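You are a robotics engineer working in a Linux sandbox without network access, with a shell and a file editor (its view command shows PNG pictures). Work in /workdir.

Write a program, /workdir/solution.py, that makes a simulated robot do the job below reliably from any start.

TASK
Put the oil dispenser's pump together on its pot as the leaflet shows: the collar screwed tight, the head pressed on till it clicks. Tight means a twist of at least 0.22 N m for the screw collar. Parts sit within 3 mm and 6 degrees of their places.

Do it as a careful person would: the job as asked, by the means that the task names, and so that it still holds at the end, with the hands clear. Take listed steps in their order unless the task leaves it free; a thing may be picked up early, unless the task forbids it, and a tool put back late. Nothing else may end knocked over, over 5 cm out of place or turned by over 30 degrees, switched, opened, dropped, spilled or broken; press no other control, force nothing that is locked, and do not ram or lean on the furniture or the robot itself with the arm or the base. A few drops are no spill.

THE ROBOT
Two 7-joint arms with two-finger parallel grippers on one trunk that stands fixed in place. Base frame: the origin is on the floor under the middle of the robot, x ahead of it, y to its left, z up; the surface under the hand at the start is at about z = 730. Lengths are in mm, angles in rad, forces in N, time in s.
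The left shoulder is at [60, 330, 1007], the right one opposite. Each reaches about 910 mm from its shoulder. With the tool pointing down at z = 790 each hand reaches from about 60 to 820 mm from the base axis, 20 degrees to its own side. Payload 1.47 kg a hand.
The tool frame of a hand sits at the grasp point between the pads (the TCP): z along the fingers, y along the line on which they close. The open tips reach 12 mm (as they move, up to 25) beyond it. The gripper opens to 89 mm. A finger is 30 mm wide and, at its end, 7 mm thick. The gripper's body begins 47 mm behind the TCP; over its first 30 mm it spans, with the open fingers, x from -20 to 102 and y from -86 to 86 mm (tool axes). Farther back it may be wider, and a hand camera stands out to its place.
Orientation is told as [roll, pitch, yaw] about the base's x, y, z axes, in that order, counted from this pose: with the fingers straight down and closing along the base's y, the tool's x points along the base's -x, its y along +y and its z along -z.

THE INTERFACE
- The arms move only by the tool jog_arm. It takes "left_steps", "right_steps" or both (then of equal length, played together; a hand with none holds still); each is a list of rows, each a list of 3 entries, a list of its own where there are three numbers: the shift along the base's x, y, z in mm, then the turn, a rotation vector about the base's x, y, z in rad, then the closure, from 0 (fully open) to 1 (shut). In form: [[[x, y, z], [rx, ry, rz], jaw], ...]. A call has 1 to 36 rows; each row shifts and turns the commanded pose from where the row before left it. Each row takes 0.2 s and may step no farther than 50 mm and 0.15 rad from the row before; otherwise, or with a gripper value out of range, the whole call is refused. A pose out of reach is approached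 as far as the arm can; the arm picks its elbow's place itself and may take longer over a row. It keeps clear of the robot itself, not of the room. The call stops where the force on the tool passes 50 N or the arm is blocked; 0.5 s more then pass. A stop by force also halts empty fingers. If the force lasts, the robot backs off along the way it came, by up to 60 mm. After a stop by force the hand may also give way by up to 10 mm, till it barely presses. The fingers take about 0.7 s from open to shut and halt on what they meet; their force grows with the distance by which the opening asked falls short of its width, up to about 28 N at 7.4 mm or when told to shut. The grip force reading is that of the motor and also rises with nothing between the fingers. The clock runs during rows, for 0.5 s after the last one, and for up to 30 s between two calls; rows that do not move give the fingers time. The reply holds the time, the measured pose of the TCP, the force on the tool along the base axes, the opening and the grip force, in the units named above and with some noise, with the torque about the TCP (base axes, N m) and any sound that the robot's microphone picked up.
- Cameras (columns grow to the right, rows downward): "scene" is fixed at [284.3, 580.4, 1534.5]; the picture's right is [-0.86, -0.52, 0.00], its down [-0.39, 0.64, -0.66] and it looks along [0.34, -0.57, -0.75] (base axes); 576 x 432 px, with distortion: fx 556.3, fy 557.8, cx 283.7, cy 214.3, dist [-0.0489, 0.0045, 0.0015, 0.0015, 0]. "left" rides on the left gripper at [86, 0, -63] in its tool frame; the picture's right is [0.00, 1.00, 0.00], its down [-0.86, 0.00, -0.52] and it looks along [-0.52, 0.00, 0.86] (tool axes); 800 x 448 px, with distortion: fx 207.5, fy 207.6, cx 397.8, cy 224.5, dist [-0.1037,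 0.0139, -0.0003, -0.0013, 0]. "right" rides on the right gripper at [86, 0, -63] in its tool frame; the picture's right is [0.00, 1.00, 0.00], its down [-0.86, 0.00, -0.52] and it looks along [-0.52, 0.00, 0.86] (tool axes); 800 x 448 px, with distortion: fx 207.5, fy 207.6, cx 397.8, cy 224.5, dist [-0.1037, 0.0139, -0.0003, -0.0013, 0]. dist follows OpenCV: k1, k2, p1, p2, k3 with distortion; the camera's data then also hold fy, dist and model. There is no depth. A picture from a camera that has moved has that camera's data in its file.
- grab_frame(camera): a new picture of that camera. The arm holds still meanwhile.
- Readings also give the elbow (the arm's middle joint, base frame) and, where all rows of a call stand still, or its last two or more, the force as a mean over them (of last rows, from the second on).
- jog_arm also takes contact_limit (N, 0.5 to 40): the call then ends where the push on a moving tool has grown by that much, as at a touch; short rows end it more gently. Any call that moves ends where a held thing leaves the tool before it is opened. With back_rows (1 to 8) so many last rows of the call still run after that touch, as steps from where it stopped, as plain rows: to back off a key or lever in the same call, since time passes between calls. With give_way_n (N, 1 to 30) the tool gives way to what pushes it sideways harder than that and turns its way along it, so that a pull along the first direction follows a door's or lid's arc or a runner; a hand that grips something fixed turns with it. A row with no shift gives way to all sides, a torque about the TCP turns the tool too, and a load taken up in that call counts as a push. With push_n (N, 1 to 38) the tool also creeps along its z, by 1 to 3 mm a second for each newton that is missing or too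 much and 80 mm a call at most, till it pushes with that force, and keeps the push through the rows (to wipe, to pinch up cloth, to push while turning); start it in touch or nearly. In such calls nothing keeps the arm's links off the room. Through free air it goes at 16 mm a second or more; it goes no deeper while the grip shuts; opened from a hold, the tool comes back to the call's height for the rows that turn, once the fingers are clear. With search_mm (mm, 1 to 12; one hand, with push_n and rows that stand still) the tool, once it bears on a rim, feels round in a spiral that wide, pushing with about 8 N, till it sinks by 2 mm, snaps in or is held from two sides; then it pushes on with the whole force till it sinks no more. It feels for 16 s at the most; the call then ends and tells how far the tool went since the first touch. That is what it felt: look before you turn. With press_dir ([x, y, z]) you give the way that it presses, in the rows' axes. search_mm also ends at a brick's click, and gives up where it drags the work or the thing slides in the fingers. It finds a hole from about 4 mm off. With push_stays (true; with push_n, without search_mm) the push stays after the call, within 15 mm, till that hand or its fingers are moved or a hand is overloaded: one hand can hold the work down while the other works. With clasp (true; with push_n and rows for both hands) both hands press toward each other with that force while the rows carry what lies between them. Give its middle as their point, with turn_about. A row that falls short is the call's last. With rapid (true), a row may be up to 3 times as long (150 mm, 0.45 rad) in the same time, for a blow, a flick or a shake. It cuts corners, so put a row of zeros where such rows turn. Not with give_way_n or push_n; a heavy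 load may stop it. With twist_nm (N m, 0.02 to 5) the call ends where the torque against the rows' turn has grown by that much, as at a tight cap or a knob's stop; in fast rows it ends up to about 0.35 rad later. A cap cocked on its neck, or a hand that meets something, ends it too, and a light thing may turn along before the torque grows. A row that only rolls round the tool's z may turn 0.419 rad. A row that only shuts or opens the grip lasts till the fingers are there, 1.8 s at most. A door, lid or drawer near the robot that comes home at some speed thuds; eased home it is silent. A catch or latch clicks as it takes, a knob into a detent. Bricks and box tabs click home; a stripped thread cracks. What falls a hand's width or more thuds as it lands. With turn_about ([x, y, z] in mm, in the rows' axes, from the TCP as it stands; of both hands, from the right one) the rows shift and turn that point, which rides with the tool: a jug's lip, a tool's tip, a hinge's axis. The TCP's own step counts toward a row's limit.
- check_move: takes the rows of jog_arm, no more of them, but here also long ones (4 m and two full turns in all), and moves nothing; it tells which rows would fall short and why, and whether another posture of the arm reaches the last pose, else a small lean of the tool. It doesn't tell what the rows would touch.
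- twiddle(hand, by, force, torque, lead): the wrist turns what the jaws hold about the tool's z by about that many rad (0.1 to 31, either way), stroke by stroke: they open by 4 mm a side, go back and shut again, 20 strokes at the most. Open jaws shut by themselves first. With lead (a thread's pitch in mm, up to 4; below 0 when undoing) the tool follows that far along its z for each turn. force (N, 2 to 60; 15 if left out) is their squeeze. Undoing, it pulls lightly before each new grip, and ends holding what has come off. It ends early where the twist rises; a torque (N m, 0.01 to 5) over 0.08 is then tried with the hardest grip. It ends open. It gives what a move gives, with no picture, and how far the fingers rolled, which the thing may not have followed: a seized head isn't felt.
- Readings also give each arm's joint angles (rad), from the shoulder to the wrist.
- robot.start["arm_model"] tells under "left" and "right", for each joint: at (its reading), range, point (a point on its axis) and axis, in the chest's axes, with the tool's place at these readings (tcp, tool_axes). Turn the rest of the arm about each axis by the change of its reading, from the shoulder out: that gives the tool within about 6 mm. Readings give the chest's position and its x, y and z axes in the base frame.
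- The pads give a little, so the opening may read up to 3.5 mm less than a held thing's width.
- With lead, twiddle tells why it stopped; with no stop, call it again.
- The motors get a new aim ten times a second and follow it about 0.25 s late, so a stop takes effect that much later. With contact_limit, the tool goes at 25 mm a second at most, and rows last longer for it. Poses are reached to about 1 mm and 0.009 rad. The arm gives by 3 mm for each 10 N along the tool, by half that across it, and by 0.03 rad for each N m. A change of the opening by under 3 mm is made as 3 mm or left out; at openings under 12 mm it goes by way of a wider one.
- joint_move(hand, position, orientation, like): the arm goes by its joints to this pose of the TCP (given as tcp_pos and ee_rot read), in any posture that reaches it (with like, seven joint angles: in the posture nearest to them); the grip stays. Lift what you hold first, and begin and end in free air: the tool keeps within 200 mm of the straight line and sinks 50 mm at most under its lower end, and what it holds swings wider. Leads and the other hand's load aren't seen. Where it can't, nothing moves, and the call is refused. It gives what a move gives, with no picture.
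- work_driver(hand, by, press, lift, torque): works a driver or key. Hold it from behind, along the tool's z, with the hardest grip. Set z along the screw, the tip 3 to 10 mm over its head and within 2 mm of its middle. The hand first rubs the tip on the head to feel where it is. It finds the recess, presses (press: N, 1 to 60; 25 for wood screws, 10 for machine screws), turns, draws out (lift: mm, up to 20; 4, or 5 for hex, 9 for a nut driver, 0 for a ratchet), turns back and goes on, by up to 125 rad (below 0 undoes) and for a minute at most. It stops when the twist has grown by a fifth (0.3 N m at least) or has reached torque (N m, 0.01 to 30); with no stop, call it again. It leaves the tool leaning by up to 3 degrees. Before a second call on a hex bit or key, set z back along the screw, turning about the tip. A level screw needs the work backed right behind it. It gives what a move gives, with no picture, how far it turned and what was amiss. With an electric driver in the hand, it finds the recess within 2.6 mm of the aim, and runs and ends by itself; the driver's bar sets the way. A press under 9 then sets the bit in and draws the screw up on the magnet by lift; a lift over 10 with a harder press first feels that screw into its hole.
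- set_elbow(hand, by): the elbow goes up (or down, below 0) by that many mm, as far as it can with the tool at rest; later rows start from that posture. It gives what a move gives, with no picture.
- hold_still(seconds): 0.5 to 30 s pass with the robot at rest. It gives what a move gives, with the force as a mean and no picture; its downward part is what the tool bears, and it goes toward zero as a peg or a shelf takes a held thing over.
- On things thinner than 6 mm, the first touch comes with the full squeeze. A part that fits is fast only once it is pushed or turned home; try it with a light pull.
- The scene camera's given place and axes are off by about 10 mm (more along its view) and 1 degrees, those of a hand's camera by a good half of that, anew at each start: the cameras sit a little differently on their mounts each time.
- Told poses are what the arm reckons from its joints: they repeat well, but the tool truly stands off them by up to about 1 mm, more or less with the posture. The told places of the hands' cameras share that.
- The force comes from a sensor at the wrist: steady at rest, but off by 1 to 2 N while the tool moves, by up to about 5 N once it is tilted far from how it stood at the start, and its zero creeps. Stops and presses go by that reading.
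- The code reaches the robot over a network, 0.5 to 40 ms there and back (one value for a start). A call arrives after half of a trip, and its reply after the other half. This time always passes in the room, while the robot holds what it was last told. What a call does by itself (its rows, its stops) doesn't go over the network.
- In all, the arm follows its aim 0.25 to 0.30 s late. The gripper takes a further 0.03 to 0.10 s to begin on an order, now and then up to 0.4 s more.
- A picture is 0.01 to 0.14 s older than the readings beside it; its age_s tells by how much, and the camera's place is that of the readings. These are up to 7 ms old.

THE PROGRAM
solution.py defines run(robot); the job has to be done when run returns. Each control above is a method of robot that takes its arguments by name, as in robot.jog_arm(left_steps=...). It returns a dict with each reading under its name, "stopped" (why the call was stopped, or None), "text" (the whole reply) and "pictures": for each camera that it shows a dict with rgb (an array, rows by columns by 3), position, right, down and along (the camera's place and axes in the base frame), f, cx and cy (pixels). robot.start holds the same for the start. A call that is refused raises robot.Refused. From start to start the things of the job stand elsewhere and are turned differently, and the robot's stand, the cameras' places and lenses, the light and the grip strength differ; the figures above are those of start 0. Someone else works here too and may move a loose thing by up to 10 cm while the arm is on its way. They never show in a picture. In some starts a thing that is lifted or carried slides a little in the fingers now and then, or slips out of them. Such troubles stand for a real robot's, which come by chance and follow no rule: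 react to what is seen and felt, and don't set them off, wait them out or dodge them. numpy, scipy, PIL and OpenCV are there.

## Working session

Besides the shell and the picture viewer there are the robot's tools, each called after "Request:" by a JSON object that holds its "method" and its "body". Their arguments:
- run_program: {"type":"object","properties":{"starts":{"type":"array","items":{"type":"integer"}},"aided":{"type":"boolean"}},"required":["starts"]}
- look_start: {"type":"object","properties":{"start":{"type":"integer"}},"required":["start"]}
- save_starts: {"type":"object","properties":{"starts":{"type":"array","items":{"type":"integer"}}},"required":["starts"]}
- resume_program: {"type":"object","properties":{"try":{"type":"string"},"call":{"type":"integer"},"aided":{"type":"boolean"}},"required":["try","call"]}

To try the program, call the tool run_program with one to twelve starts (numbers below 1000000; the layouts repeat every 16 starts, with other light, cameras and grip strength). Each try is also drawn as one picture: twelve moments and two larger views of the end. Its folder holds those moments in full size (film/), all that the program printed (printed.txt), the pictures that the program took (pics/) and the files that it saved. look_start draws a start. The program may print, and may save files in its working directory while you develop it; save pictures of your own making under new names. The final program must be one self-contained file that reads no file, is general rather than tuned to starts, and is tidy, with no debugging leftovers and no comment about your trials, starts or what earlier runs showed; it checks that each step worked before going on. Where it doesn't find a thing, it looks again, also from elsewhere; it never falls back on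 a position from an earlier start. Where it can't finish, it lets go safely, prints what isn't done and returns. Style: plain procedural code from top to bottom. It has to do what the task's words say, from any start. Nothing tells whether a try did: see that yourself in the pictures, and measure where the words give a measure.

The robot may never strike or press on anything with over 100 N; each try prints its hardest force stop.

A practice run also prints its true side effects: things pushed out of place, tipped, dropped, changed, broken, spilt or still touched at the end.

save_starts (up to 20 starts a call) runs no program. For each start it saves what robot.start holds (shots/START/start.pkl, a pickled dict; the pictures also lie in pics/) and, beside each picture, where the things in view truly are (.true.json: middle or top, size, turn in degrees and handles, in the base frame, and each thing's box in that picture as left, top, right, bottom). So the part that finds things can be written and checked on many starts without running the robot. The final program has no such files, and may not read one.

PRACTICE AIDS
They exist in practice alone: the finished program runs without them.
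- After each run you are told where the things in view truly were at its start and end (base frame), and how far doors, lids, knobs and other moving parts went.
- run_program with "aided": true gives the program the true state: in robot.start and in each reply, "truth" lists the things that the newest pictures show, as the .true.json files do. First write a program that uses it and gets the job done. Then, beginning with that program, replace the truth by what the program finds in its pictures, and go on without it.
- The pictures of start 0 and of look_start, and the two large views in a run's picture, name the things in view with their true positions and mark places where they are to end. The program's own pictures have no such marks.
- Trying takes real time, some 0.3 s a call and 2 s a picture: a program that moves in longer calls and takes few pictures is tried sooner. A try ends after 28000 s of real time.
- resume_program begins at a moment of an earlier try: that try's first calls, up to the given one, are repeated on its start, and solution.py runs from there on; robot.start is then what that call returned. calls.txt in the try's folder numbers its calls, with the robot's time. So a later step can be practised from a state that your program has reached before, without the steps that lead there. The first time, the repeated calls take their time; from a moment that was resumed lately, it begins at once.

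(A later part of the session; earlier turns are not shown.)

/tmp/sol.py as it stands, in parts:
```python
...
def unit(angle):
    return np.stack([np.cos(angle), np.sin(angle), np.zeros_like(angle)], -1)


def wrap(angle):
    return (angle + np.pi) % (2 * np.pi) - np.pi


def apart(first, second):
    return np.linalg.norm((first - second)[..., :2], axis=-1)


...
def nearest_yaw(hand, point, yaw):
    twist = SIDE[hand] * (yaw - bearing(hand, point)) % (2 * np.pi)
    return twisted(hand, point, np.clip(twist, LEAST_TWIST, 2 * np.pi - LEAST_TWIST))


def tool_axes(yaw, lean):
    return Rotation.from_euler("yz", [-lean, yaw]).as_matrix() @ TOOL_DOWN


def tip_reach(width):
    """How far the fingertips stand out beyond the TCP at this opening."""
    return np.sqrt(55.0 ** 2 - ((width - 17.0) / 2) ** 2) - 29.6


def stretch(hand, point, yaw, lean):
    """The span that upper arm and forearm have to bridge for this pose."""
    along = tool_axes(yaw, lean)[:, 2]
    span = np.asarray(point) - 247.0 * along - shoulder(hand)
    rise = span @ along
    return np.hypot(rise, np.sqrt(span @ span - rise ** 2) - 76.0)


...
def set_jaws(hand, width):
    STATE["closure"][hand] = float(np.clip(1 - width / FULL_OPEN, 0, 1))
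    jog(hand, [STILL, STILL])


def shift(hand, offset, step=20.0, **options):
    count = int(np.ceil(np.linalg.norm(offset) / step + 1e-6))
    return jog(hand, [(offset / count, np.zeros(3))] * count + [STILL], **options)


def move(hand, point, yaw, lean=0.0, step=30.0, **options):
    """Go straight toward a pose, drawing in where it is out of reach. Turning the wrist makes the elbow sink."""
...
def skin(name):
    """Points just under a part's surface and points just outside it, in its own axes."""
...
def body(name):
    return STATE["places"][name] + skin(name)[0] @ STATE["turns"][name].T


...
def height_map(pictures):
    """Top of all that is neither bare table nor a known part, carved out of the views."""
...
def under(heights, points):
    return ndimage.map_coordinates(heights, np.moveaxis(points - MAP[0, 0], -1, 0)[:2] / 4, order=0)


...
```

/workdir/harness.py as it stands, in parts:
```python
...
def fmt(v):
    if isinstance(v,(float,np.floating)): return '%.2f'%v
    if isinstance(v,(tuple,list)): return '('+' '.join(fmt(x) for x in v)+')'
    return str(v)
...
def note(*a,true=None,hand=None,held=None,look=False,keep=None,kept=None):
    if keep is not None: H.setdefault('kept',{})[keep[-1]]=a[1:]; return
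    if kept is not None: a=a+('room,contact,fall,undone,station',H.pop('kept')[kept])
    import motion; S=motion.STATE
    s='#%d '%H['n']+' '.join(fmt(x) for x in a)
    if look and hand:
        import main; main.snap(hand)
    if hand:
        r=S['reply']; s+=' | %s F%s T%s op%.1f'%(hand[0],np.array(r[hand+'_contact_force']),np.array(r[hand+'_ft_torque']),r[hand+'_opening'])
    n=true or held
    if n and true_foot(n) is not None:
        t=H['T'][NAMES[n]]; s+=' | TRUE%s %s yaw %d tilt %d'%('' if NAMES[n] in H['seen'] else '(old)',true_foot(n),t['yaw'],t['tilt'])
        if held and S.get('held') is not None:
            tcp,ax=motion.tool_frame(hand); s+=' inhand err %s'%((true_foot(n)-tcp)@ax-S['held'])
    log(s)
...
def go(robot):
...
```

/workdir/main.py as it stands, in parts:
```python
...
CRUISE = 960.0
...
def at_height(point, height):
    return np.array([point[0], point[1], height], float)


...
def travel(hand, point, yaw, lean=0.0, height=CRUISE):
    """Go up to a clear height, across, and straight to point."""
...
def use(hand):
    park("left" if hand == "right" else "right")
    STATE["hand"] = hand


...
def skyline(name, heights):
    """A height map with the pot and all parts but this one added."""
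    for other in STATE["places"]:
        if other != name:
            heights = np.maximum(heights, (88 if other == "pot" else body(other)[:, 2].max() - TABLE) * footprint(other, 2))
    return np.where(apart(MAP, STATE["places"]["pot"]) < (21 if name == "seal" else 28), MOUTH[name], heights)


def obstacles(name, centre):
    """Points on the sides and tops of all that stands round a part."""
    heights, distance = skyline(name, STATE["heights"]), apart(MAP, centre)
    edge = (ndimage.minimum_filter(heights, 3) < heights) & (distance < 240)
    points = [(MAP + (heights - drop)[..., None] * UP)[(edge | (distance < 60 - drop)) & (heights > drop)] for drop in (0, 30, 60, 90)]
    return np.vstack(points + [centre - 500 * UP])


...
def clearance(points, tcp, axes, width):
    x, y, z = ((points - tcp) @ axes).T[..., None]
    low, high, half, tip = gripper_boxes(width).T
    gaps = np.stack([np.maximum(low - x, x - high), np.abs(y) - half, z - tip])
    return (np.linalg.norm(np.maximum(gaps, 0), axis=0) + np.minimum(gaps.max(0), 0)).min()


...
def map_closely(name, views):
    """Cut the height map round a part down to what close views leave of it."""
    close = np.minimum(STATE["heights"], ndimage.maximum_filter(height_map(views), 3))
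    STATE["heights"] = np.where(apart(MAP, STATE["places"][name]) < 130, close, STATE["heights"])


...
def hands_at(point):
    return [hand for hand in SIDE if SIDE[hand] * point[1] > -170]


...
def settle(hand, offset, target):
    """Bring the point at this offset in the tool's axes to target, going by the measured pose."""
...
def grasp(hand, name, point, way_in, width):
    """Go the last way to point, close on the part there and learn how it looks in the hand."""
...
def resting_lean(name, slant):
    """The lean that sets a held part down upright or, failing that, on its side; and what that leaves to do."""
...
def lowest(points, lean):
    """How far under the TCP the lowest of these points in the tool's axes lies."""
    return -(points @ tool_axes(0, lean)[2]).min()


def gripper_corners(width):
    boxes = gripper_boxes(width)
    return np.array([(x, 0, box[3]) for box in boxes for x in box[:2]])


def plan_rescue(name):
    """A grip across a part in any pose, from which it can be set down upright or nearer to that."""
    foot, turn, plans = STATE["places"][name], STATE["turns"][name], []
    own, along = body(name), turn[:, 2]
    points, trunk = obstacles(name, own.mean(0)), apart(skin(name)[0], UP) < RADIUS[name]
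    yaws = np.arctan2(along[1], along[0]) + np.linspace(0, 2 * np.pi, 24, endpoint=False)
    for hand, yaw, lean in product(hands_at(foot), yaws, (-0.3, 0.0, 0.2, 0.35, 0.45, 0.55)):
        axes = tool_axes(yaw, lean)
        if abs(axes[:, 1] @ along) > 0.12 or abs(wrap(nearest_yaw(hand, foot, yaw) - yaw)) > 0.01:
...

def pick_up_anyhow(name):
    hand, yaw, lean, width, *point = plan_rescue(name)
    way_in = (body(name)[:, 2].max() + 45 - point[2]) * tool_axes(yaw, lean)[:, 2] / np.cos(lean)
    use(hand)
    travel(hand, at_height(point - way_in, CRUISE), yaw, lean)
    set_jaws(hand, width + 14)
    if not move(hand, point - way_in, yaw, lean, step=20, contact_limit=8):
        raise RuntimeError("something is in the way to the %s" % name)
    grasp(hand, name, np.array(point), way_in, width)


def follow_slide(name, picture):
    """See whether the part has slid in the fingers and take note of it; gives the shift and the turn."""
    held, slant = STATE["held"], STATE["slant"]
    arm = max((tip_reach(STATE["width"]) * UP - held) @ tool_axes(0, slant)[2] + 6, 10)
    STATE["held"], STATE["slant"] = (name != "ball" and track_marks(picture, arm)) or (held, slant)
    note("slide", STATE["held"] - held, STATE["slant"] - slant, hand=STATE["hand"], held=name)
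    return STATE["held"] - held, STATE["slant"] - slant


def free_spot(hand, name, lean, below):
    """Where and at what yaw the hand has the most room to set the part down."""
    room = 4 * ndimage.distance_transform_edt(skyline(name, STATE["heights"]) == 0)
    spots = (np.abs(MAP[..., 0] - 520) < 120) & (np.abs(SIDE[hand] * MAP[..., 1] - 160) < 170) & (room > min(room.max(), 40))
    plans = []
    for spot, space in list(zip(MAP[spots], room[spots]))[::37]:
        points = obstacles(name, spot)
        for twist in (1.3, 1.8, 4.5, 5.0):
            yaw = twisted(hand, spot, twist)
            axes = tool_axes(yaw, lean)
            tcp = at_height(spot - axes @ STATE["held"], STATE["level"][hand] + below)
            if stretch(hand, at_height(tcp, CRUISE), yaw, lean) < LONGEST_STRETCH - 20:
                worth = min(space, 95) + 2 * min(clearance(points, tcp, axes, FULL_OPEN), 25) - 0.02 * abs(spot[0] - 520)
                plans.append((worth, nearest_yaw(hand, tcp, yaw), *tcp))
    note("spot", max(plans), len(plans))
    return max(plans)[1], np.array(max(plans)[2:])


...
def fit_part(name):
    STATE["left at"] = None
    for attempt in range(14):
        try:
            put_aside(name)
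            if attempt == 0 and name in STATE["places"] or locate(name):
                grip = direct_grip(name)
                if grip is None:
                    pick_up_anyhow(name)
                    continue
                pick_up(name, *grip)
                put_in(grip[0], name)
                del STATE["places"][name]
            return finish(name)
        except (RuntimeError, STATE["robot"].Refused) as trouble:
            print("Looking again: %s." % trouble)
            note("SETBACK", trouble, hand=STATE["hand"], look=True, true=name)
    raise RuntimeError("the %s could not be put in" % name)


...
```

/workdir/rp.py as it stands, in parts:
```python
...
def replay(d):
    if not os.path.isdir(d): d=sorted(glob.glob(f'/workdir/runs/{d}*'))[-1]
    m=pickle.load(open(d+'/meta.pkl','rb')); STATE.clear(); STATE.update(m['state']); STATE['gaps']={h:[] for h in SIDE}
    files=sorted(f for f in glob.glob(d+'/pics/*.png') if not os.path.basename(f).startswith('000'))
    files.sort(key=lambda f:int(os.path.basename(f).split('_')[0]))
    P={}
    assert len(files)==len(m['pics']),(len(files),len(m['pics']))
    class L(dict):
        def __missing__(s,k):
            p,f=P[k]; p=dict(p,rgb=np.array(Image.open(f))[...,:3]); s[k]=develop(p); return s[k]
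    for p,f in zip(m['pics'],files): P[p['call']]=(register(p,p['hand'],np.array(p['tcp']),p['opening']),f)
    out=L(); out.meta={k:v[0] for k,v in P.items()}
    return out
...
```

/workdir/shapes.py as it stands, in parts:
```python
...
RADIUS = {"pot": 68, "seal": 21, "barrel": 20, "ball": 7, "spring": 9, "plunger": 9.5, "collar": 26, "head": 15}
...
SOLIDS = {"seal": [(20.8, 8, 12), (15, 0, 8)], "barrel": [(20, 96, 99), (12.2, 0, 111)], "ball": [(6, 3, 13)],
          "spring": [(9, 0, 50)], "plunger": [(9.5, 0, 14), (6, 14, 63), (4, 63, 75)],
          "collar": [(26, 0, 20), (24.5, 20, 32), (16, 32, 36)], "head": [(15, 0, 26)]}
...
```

```bash
cd /workdir && python - <<'E'
s=open('main.py').read()
def rep(a,b):
    global s
    assert s.count(a)==1,a
    s=s.replace(a,b)
a=s.index('def plan_rescue'); b=s.index('def follow_slide')
s=s[:a]+'''def open_space(name):
    """For each cell of the map, the distance to the nearest thing but this part or to the map's border."""
    return 4 * ndimage.distance_transform_edt(np.pad(skyline(name, STATE["heights"])[1:-1, 1:-1] == 0, 1))


def promise(hand, tcp, yaw, lean, room):
    """What a pose of the hand is worth for its room, its reach and for not having been tried; None if it can't be had."""
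    span = stretch(hand, tcp + 60 * UP, yaw, lean)
    if span > LONGEST_STRETCH or abs(wrap(nearest_yaw(hand, tcp, yaw) - yaw)) > 0.01:
        return -np.inf
    tried = sum(np.linalg.norm(tcp - point) < 8 for point in STATE["tried"])
    return 3 * min(room, 2) + 0.4 * min(room, 8) - 40 * (room < 0) - 15 * tried - 2 * abs(lean) - 0.03 * max(span - 560, 0)


def plan_rescue(name):
    """Grips across a part in any pose, worth more where it can then be set down upright or nearer to that."""
    foot, along, own, plans = STATE["places"][name], STATE["turns"][name][:, 2], body(name), []
    points, trunk = obstacles(name, own.mean(0)), apart(skin(name)[0], UP) < RADIUS[name]
    yaws = np.arctan2(along[1], along[0]) + np.linspace(0, 2 * np.pi, 24, endpoint=False)
    for hand, yaw, lean in product(hands_at(foot), yaws, (-0.3, 0.0, 0.2, 0.35, 0.45, 0.55)):
        axes = tool_axes(yaw, lean)
        if abs(axes[:, 1] @ along) > 0.12:
            continue
        rest, undone = resting_lean(name, np.arctan2(-along @ axes[:, 0], -along @ axes[:, 2]))
        for radius, low, high in [solid for solid in SOLIDS[name] if solid[2] - solid[1] > 3]:
            tip, corners, line = tip_reach(2 * radius), gripper_corners(2 * radius), np.arange(low, high + 0.1)
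            for station, across, deep in product(line[::max(2, len(line) // 10)], (-10, 0, 10), (2, 5, 9)):
                tcp = foot + station * along - axes @ (across, 0, tip - deep)
                if tcp[2] - lowest(corners, lean) < STATE["level"][hand] + 1.5:
                    continue
                x, _, z = ((foot + line[:, None] * along - tcp) @ axes).T
                local = (own - tcp) @ axes
                outside = own[(np.abs(local[:, 1] - (foot - tcp) @ axes[:, 1]) > radius + 0.5) | (local[:, 2] < -25)]
                room = clearance(np.vstack([points, outside]), tcp, axes, 2 * radius + 14) - 0.7 * (len(outside) > 0)
                contact = np.sum((np.abs(x) < 14.5) & (z < tip - 1) & (z > tip - 25))
                fall = max(lowest(corners, rest) + 3, lowest(local, rest)) - lowest(local[trunk], rest)
                lever = np.linalg.norm(own.mean(0) - foot - station * along)
                worth = 3 * min(contact, 6) + 0.4 * min(contact, 20) - 20 * undone - 0.3 * fall - 0.05 * lever
                plans.append((worth + promise(hand, tcp, yaw, lean, room), room, hand, tcp, yaw, lean, 2 * radius))
                note("+", contact, fall, undone, station, keep=plans)
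    return max(plans, key=lambda plan: plan[0], default=(-np.inf, -np.inf))


def plan_push(name):
    """Strokes of the shut fingers, worth more where they push a part straight out into the open."""
    own, space, plans = body(name), open_space(name), []
    middle, points = own.mean(0), obstacles(name, own.mean(0))
    for heading, aside, quarter in product(np.linspace(0, 2 * np.pi, 24, endpoint=False), range(-48, 49, 8), range(4)):
        way, across, (wide, thick) = unit(heading), unit(heading + np.pi / 2), (15, 7) if quarter % 2 else (7, 15)
        lane = own[np.abs((own - middle) @ across - aside) < wide - 2] - middle
        if len(lane) < 15:
            continue
        start, yaw = middle + aside * across + ((lane @ way).min() - thick - 7) * way, heading + quarter * np.pi / 2
        gain = np.mean([min(under(space, own + far * way).min(), 50) for far in (12, 25, 55)]) - 0.1 * abs(aside)
        for hand, lean in product(hands_at(middle), (-0.3, 0.0, 0.35)):
            axes = tool_axes(yaw, lean)
            tcp = at_height(start - tip_reach(0) * axes[:, 2], STATE["level"][hand] + 3 + lowest(gripper_corners(0), lean))
            room = min([clearance(own, tcp, axes, 0)] + [clearance(points, tcp + far * way, axes, 0) for far in (0, 30, 60)])
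            plans.append((gain + promise(hand, tcp, yaw, lean, room), room, hand, tcp, yaw, lean, 65 * way))
    return max(plans, key=lambda plan: plan[0])


def approach(hand, name, point, yaw, lean, width):
    """Bring the hand over a part, its fingers pointing at point; gives the way that is left."""
    yaw, way_in = nearest_yaw(hand, point, yaw), (body(name)[:, 2].max() + 45 - point[2]) * tool_axes(yaw, lean)[:, 2] / np.cos(lean)
    STATE["tried"].append(point)
    use(hand)
    travel(hand, at_height(point - way_in, CRUISE), yaw, lean)
    set_jaws(hand, width)
    if not move(hand, point - way_in, yaw, lean, step=20, contact_limit=8):
        raise RuntimeError("something is in the way to the %s" % name)
    settle(hand, np.zeros(3), point - way_in)
    return way_in


def rescue(name):
    """Take hold of a part however it lies or, where the fingers have no room for that, push it into the open."""
    grip = plan_rescue(name)
    push = plan_push(name) if grip[1] < 0 else (-np.inf, -np.inf)
    note("rescue", name, grip, "PUSH", push, kept=grip)
    if max(grip[0], push[0]) == -np.inf:
        raise RuntimeError("the %s is out of reach" % name)
    if push[0] > grip[0]:
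        hand, point, yaw, lean, stroke = push[2:]
        way_in = approach(hand, name, point, yaw, lean, 0)
        shift(hand, way_in, step=3, contact_limit=4)
        shift(hand, stroke, step=3, contact_limit=5)
        shift(hand, -way_in - stroke / 10, step=10)
        note("pushed", hand=hand, look=True, true=name)
    else:
        hand, point, yaw, lean, width = grip[2:]
        grasp(hand, name, point, approach(hand, name, point, yaw, lean, width + 14), width)


'''+s[b:]
rep('''; None if it can't be had."""''','''."""''')
rep('''    yaw, way_in = nearest_yaw(hand, point, yaw), (body''','''    yaw = nearest_yaw(hand, point, yaw)
    way_in = (body''')
rep('''    room = 4 * ndimage.distance_transform_edt(skyline(name, STATE["heights"]) == 0)
''','''    room = open_space(name)
''')
rep('pick_up_anyhow(name)','rescue(name)')
rep('''    STATE["left at"] = None
    for attempt in range(14):''','''    STATE["left at"], STATE["tried"] = None, []
    for attempt in range(16):''')
open('main.py','w').write(s)
s=open('harness.py').read()
rep("H.setdefault('kept',{})[keep[-1]]=a[1:]","H.setdefault('kept',{})[keep[-1][0]]=a[1:]")
rep("a=a+('room,contact,fall,undone,station',H.pop('kept')[kept])","a=a+('contact,fall,undone,station',H.pop('kept',{}).get(kept[0]))")
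open('harness.py','w').write(s)
E
cat > devresume.py <<'E'
"""resume.txt: RUN CALL [all]; restores STATE from an aided run's meta.pkl as it was at CALL (hands empty), goes on with the present part"""
import sys; sys.path.insert(0,"/workdir")
from rp import *
import rp
def restore(run,call):
    P=replay(run); ks=sorted(P.meta); m=P.meta[max(k for k in ks if k<=call)]
    STATE.update(places=dict(m['places']),turns=dict(m['turns']),loose=list(m['loose']),held=None,label=None,tried=[]); STATE['left at']=None
    m0=P.meta[ks[28]]; keep=STATE['places'],STATE['turns']; STATE['places'],STATE['turns']=dict(m0['places']),dict(m0['turns'])
    H=height_map([P[k] for k in ks[:28]]); STATE['first']=[P[k] for k in ks[:12]],H; STATE['heights']=H
    STATE['places'],STATE['turns']=keep
    return P
def run(robot):
    import importlib; harness.log=lambda *a: print(*a,file=open('log.txt','a'))
    r,call,*more=open('/workdir/resume.txt').read().split(); restore(r,int(call)); harness.H['n']=int(call)
    def run2(robot):
        STATE.update(robot=robot,reply=robot.start,closure={h:float(np.clip(1-robot.start[h+'_opening']/FULL_OPEN,0,1)) for h in SIDE})
        STATE['places'].pop(STATE['loose'][0],None)
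        for _ in range(len(STATE['loose']) if more else 1):
            fit_part(STATE['loose'][0]); del STATE['loose'][0]
    main.run=run2; harness.go(robot)
E
cat > /tmp/pp.py <<'E'
from devresume import *
import time
for run,call,name,foot,ax in (('030_start114',232,'barrel',[489.57,103.17,740.69],[0.64,0.76,0.11]),('030_start116',350,'plunger',[546.57,-17.88,739.86],[0.01,-1,-0.06]),('030_start116',429,'plunger',[529.68,-13.34,740.38],[0.13,-0.99,-0.08]),('030_start113',328,'spring',[525.53,-237.02,739.64],[0.1,0.99,-0.01]),('030_start116',724,'collar',[540.39,-38.51,758.23],[0.21,-0.97,-0.16])):
    P=restore(run,call); ks=[k for k in sorted(P.meta) if k<=call]
    STATE['places'][name]=np.array(foot); STATE['turns'][name]=Rotation.align_vectors([ax],[UP])[0].as_matrix()
    STATE['heights']=height_map([P[k] for k in ks[-19:-7]]); map_closely(name,[P[k] for k in ks[-7:]])
    t=time.time(); g=plan_rescue(name); t1=time.time(); p=plan_push(name)
    print(run,name,'pot',STATE['places']['pot']); print('  grip',harness.fmt(g),harness.fmt(harness.H.pop('kept')[g[0]]),'%.0fs'%(t1-t)); print('  push',harness.fmt(p),'%.0fs'%(time.time()-t1))
E
python /tmp/pp.py
```

```text
030_start114 barrel pot [569.19  64.41 730.  ]
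  grip (-45.78 -7.93 left [558.09 184.54 773.45] 4.01 0.35 24.40) (15 0.00 0.00 99.00) 1s
  push (7.19 2.98 left [466.45 112.07 757.1 ] 5.24 0.00 [56.29 32.5   0.  ]) 5s
030_start116 plunger pot [438.05 -50.3  730.  ]
  grip (-30.36 -2.47 right [547.23 -83.85 761.22] 1.58 0.45 8) (7 0.00 0.01 65.00) 1s
  push (13.86 1.52 right [ 559.82 -101.07  761.29] 3.67 0.35 [-32.5   56.29   0.  ]) 3s
030_start116 plunger pot [437.89 -50.22 730.  ]
  grip (-53.64 -9.40 right [537.49 -72.79 761.04] 1.70 0.45 12) (7 0.00 0.01 59.00) 1s
  push (24.65 3.29 right [548.67 -99.01 757.65] 3.40 0.00 [-16.82  62.79   0.  ]) 3s
030_start113 spring pot [ 552.83 -107.75  730.  ]
  grip (19.37 0.74 right [ 529.79 -194.84  761.83] 1.47 0.35 18) (15 18.66 0.01 40.00) 0s
  push (37.55 2.63 right [ 502.58 -187.56  761.87] 7.07 0.35 [ 45.96 -45.96   0.  ]) 1s
030_start116 collar pot [437.68 -50.   730.  ]
  grip (16.79 0.47 right [550.79 -86.53 766.15] 1.78 0.55 49.00) (5 0.00 0.00 30.00) 1s
  push (40.85 3.20 left [534.31 -13.13 761.3 ] 10.47 0.35 [ 56.29 -32.5    0.  ]) 2s
```

```bash
cd /workdir && ls && cat solution.py && cat resume.txt 2>/dev/null; cat devresume.py; wc -l main.py motion.py vision.py shapes.py; ls runs | tail -20
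```

```text
__pycache__
build.py
cam.py
col.sh
data
dev.py
devdrop.py
devresume.py
devroles.py
devsol.py
fh.py
fh2.py
fp.py
harness.py
inhand.py
kin.py
lg.sh
main.py
motion.py
off.py
old
pics
rect.py
roles.txt
rp.py
runs
shapes.py
shots
solution.py
start0
tab.py
vision.py
import sys; sys.path.insert(0,"/workdir")
from devroles import run
"""resume.txt: RUN CALL [all]; restores STATE from an aided run's meta.pkl as it was at CALL (hands empty), goes on with the present part"""
import sys; sys.path.insert(0,"/workdir")
from rp import *
import rp
def restore(run,call):
    P=replay(run); ks=sorted(P.meta); m=P.meta[max(k for k in ks if k<=call)]
    STATE.update(places=dict(m['places']),turns=dict(m['turns']),loose=list(m['loose']),held=None,label=None,tried=[]); STATE['left at']=None
    m0=P.meta[ks[28]]; keep=STATE['places'],STATE['turns']; STATE['places'],STATE['turns']=dict(m0['places']),dict(m0['turns'])
    H=height_map([P[k] for k in ks[:28]]); STATE['first']=[P[k] for k in ks[:12]],H; STATE['heights']=H
    STATE['places'],STATE['turns']=keep
    return P
def run(robot):
    import importlib; harness.log=lambda *a: print(*a,file=open('log.txt','a'))
    r,call,*more=open('/workdir/resume.txt').read().split(); restore(r,int(call)); harness.H['n']=int(call)
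    def run2(robot):
        STATE.update(robot=robot,reply=robot.start,closure={h:float(np.clip(1-robot.start[h+'_opening']/FULL_OPEN,0,1)) for h in SIDE})
        STATE['places'].pop(STATE['loose'][0],None)
        for _ in range(len(STATE['loose']) if more else 1):
            fit_part(STATE['loose'][0]); del STATE['loose'][0]
    main.run=run2; harness.go(robot)
  890 main.py
  139 motion.py
  207 vision.py
  336 shapes.py
 1572 total
027_start68
028_start101
028_start102
028_start103
028_start104
028_start105
028_start106
029_start103
029_start105
029_start106
029_start107
029_start108
029_start109
029_start110
030_start111
030_start112
030_start113
030_start114
030_start115
030_start116
```

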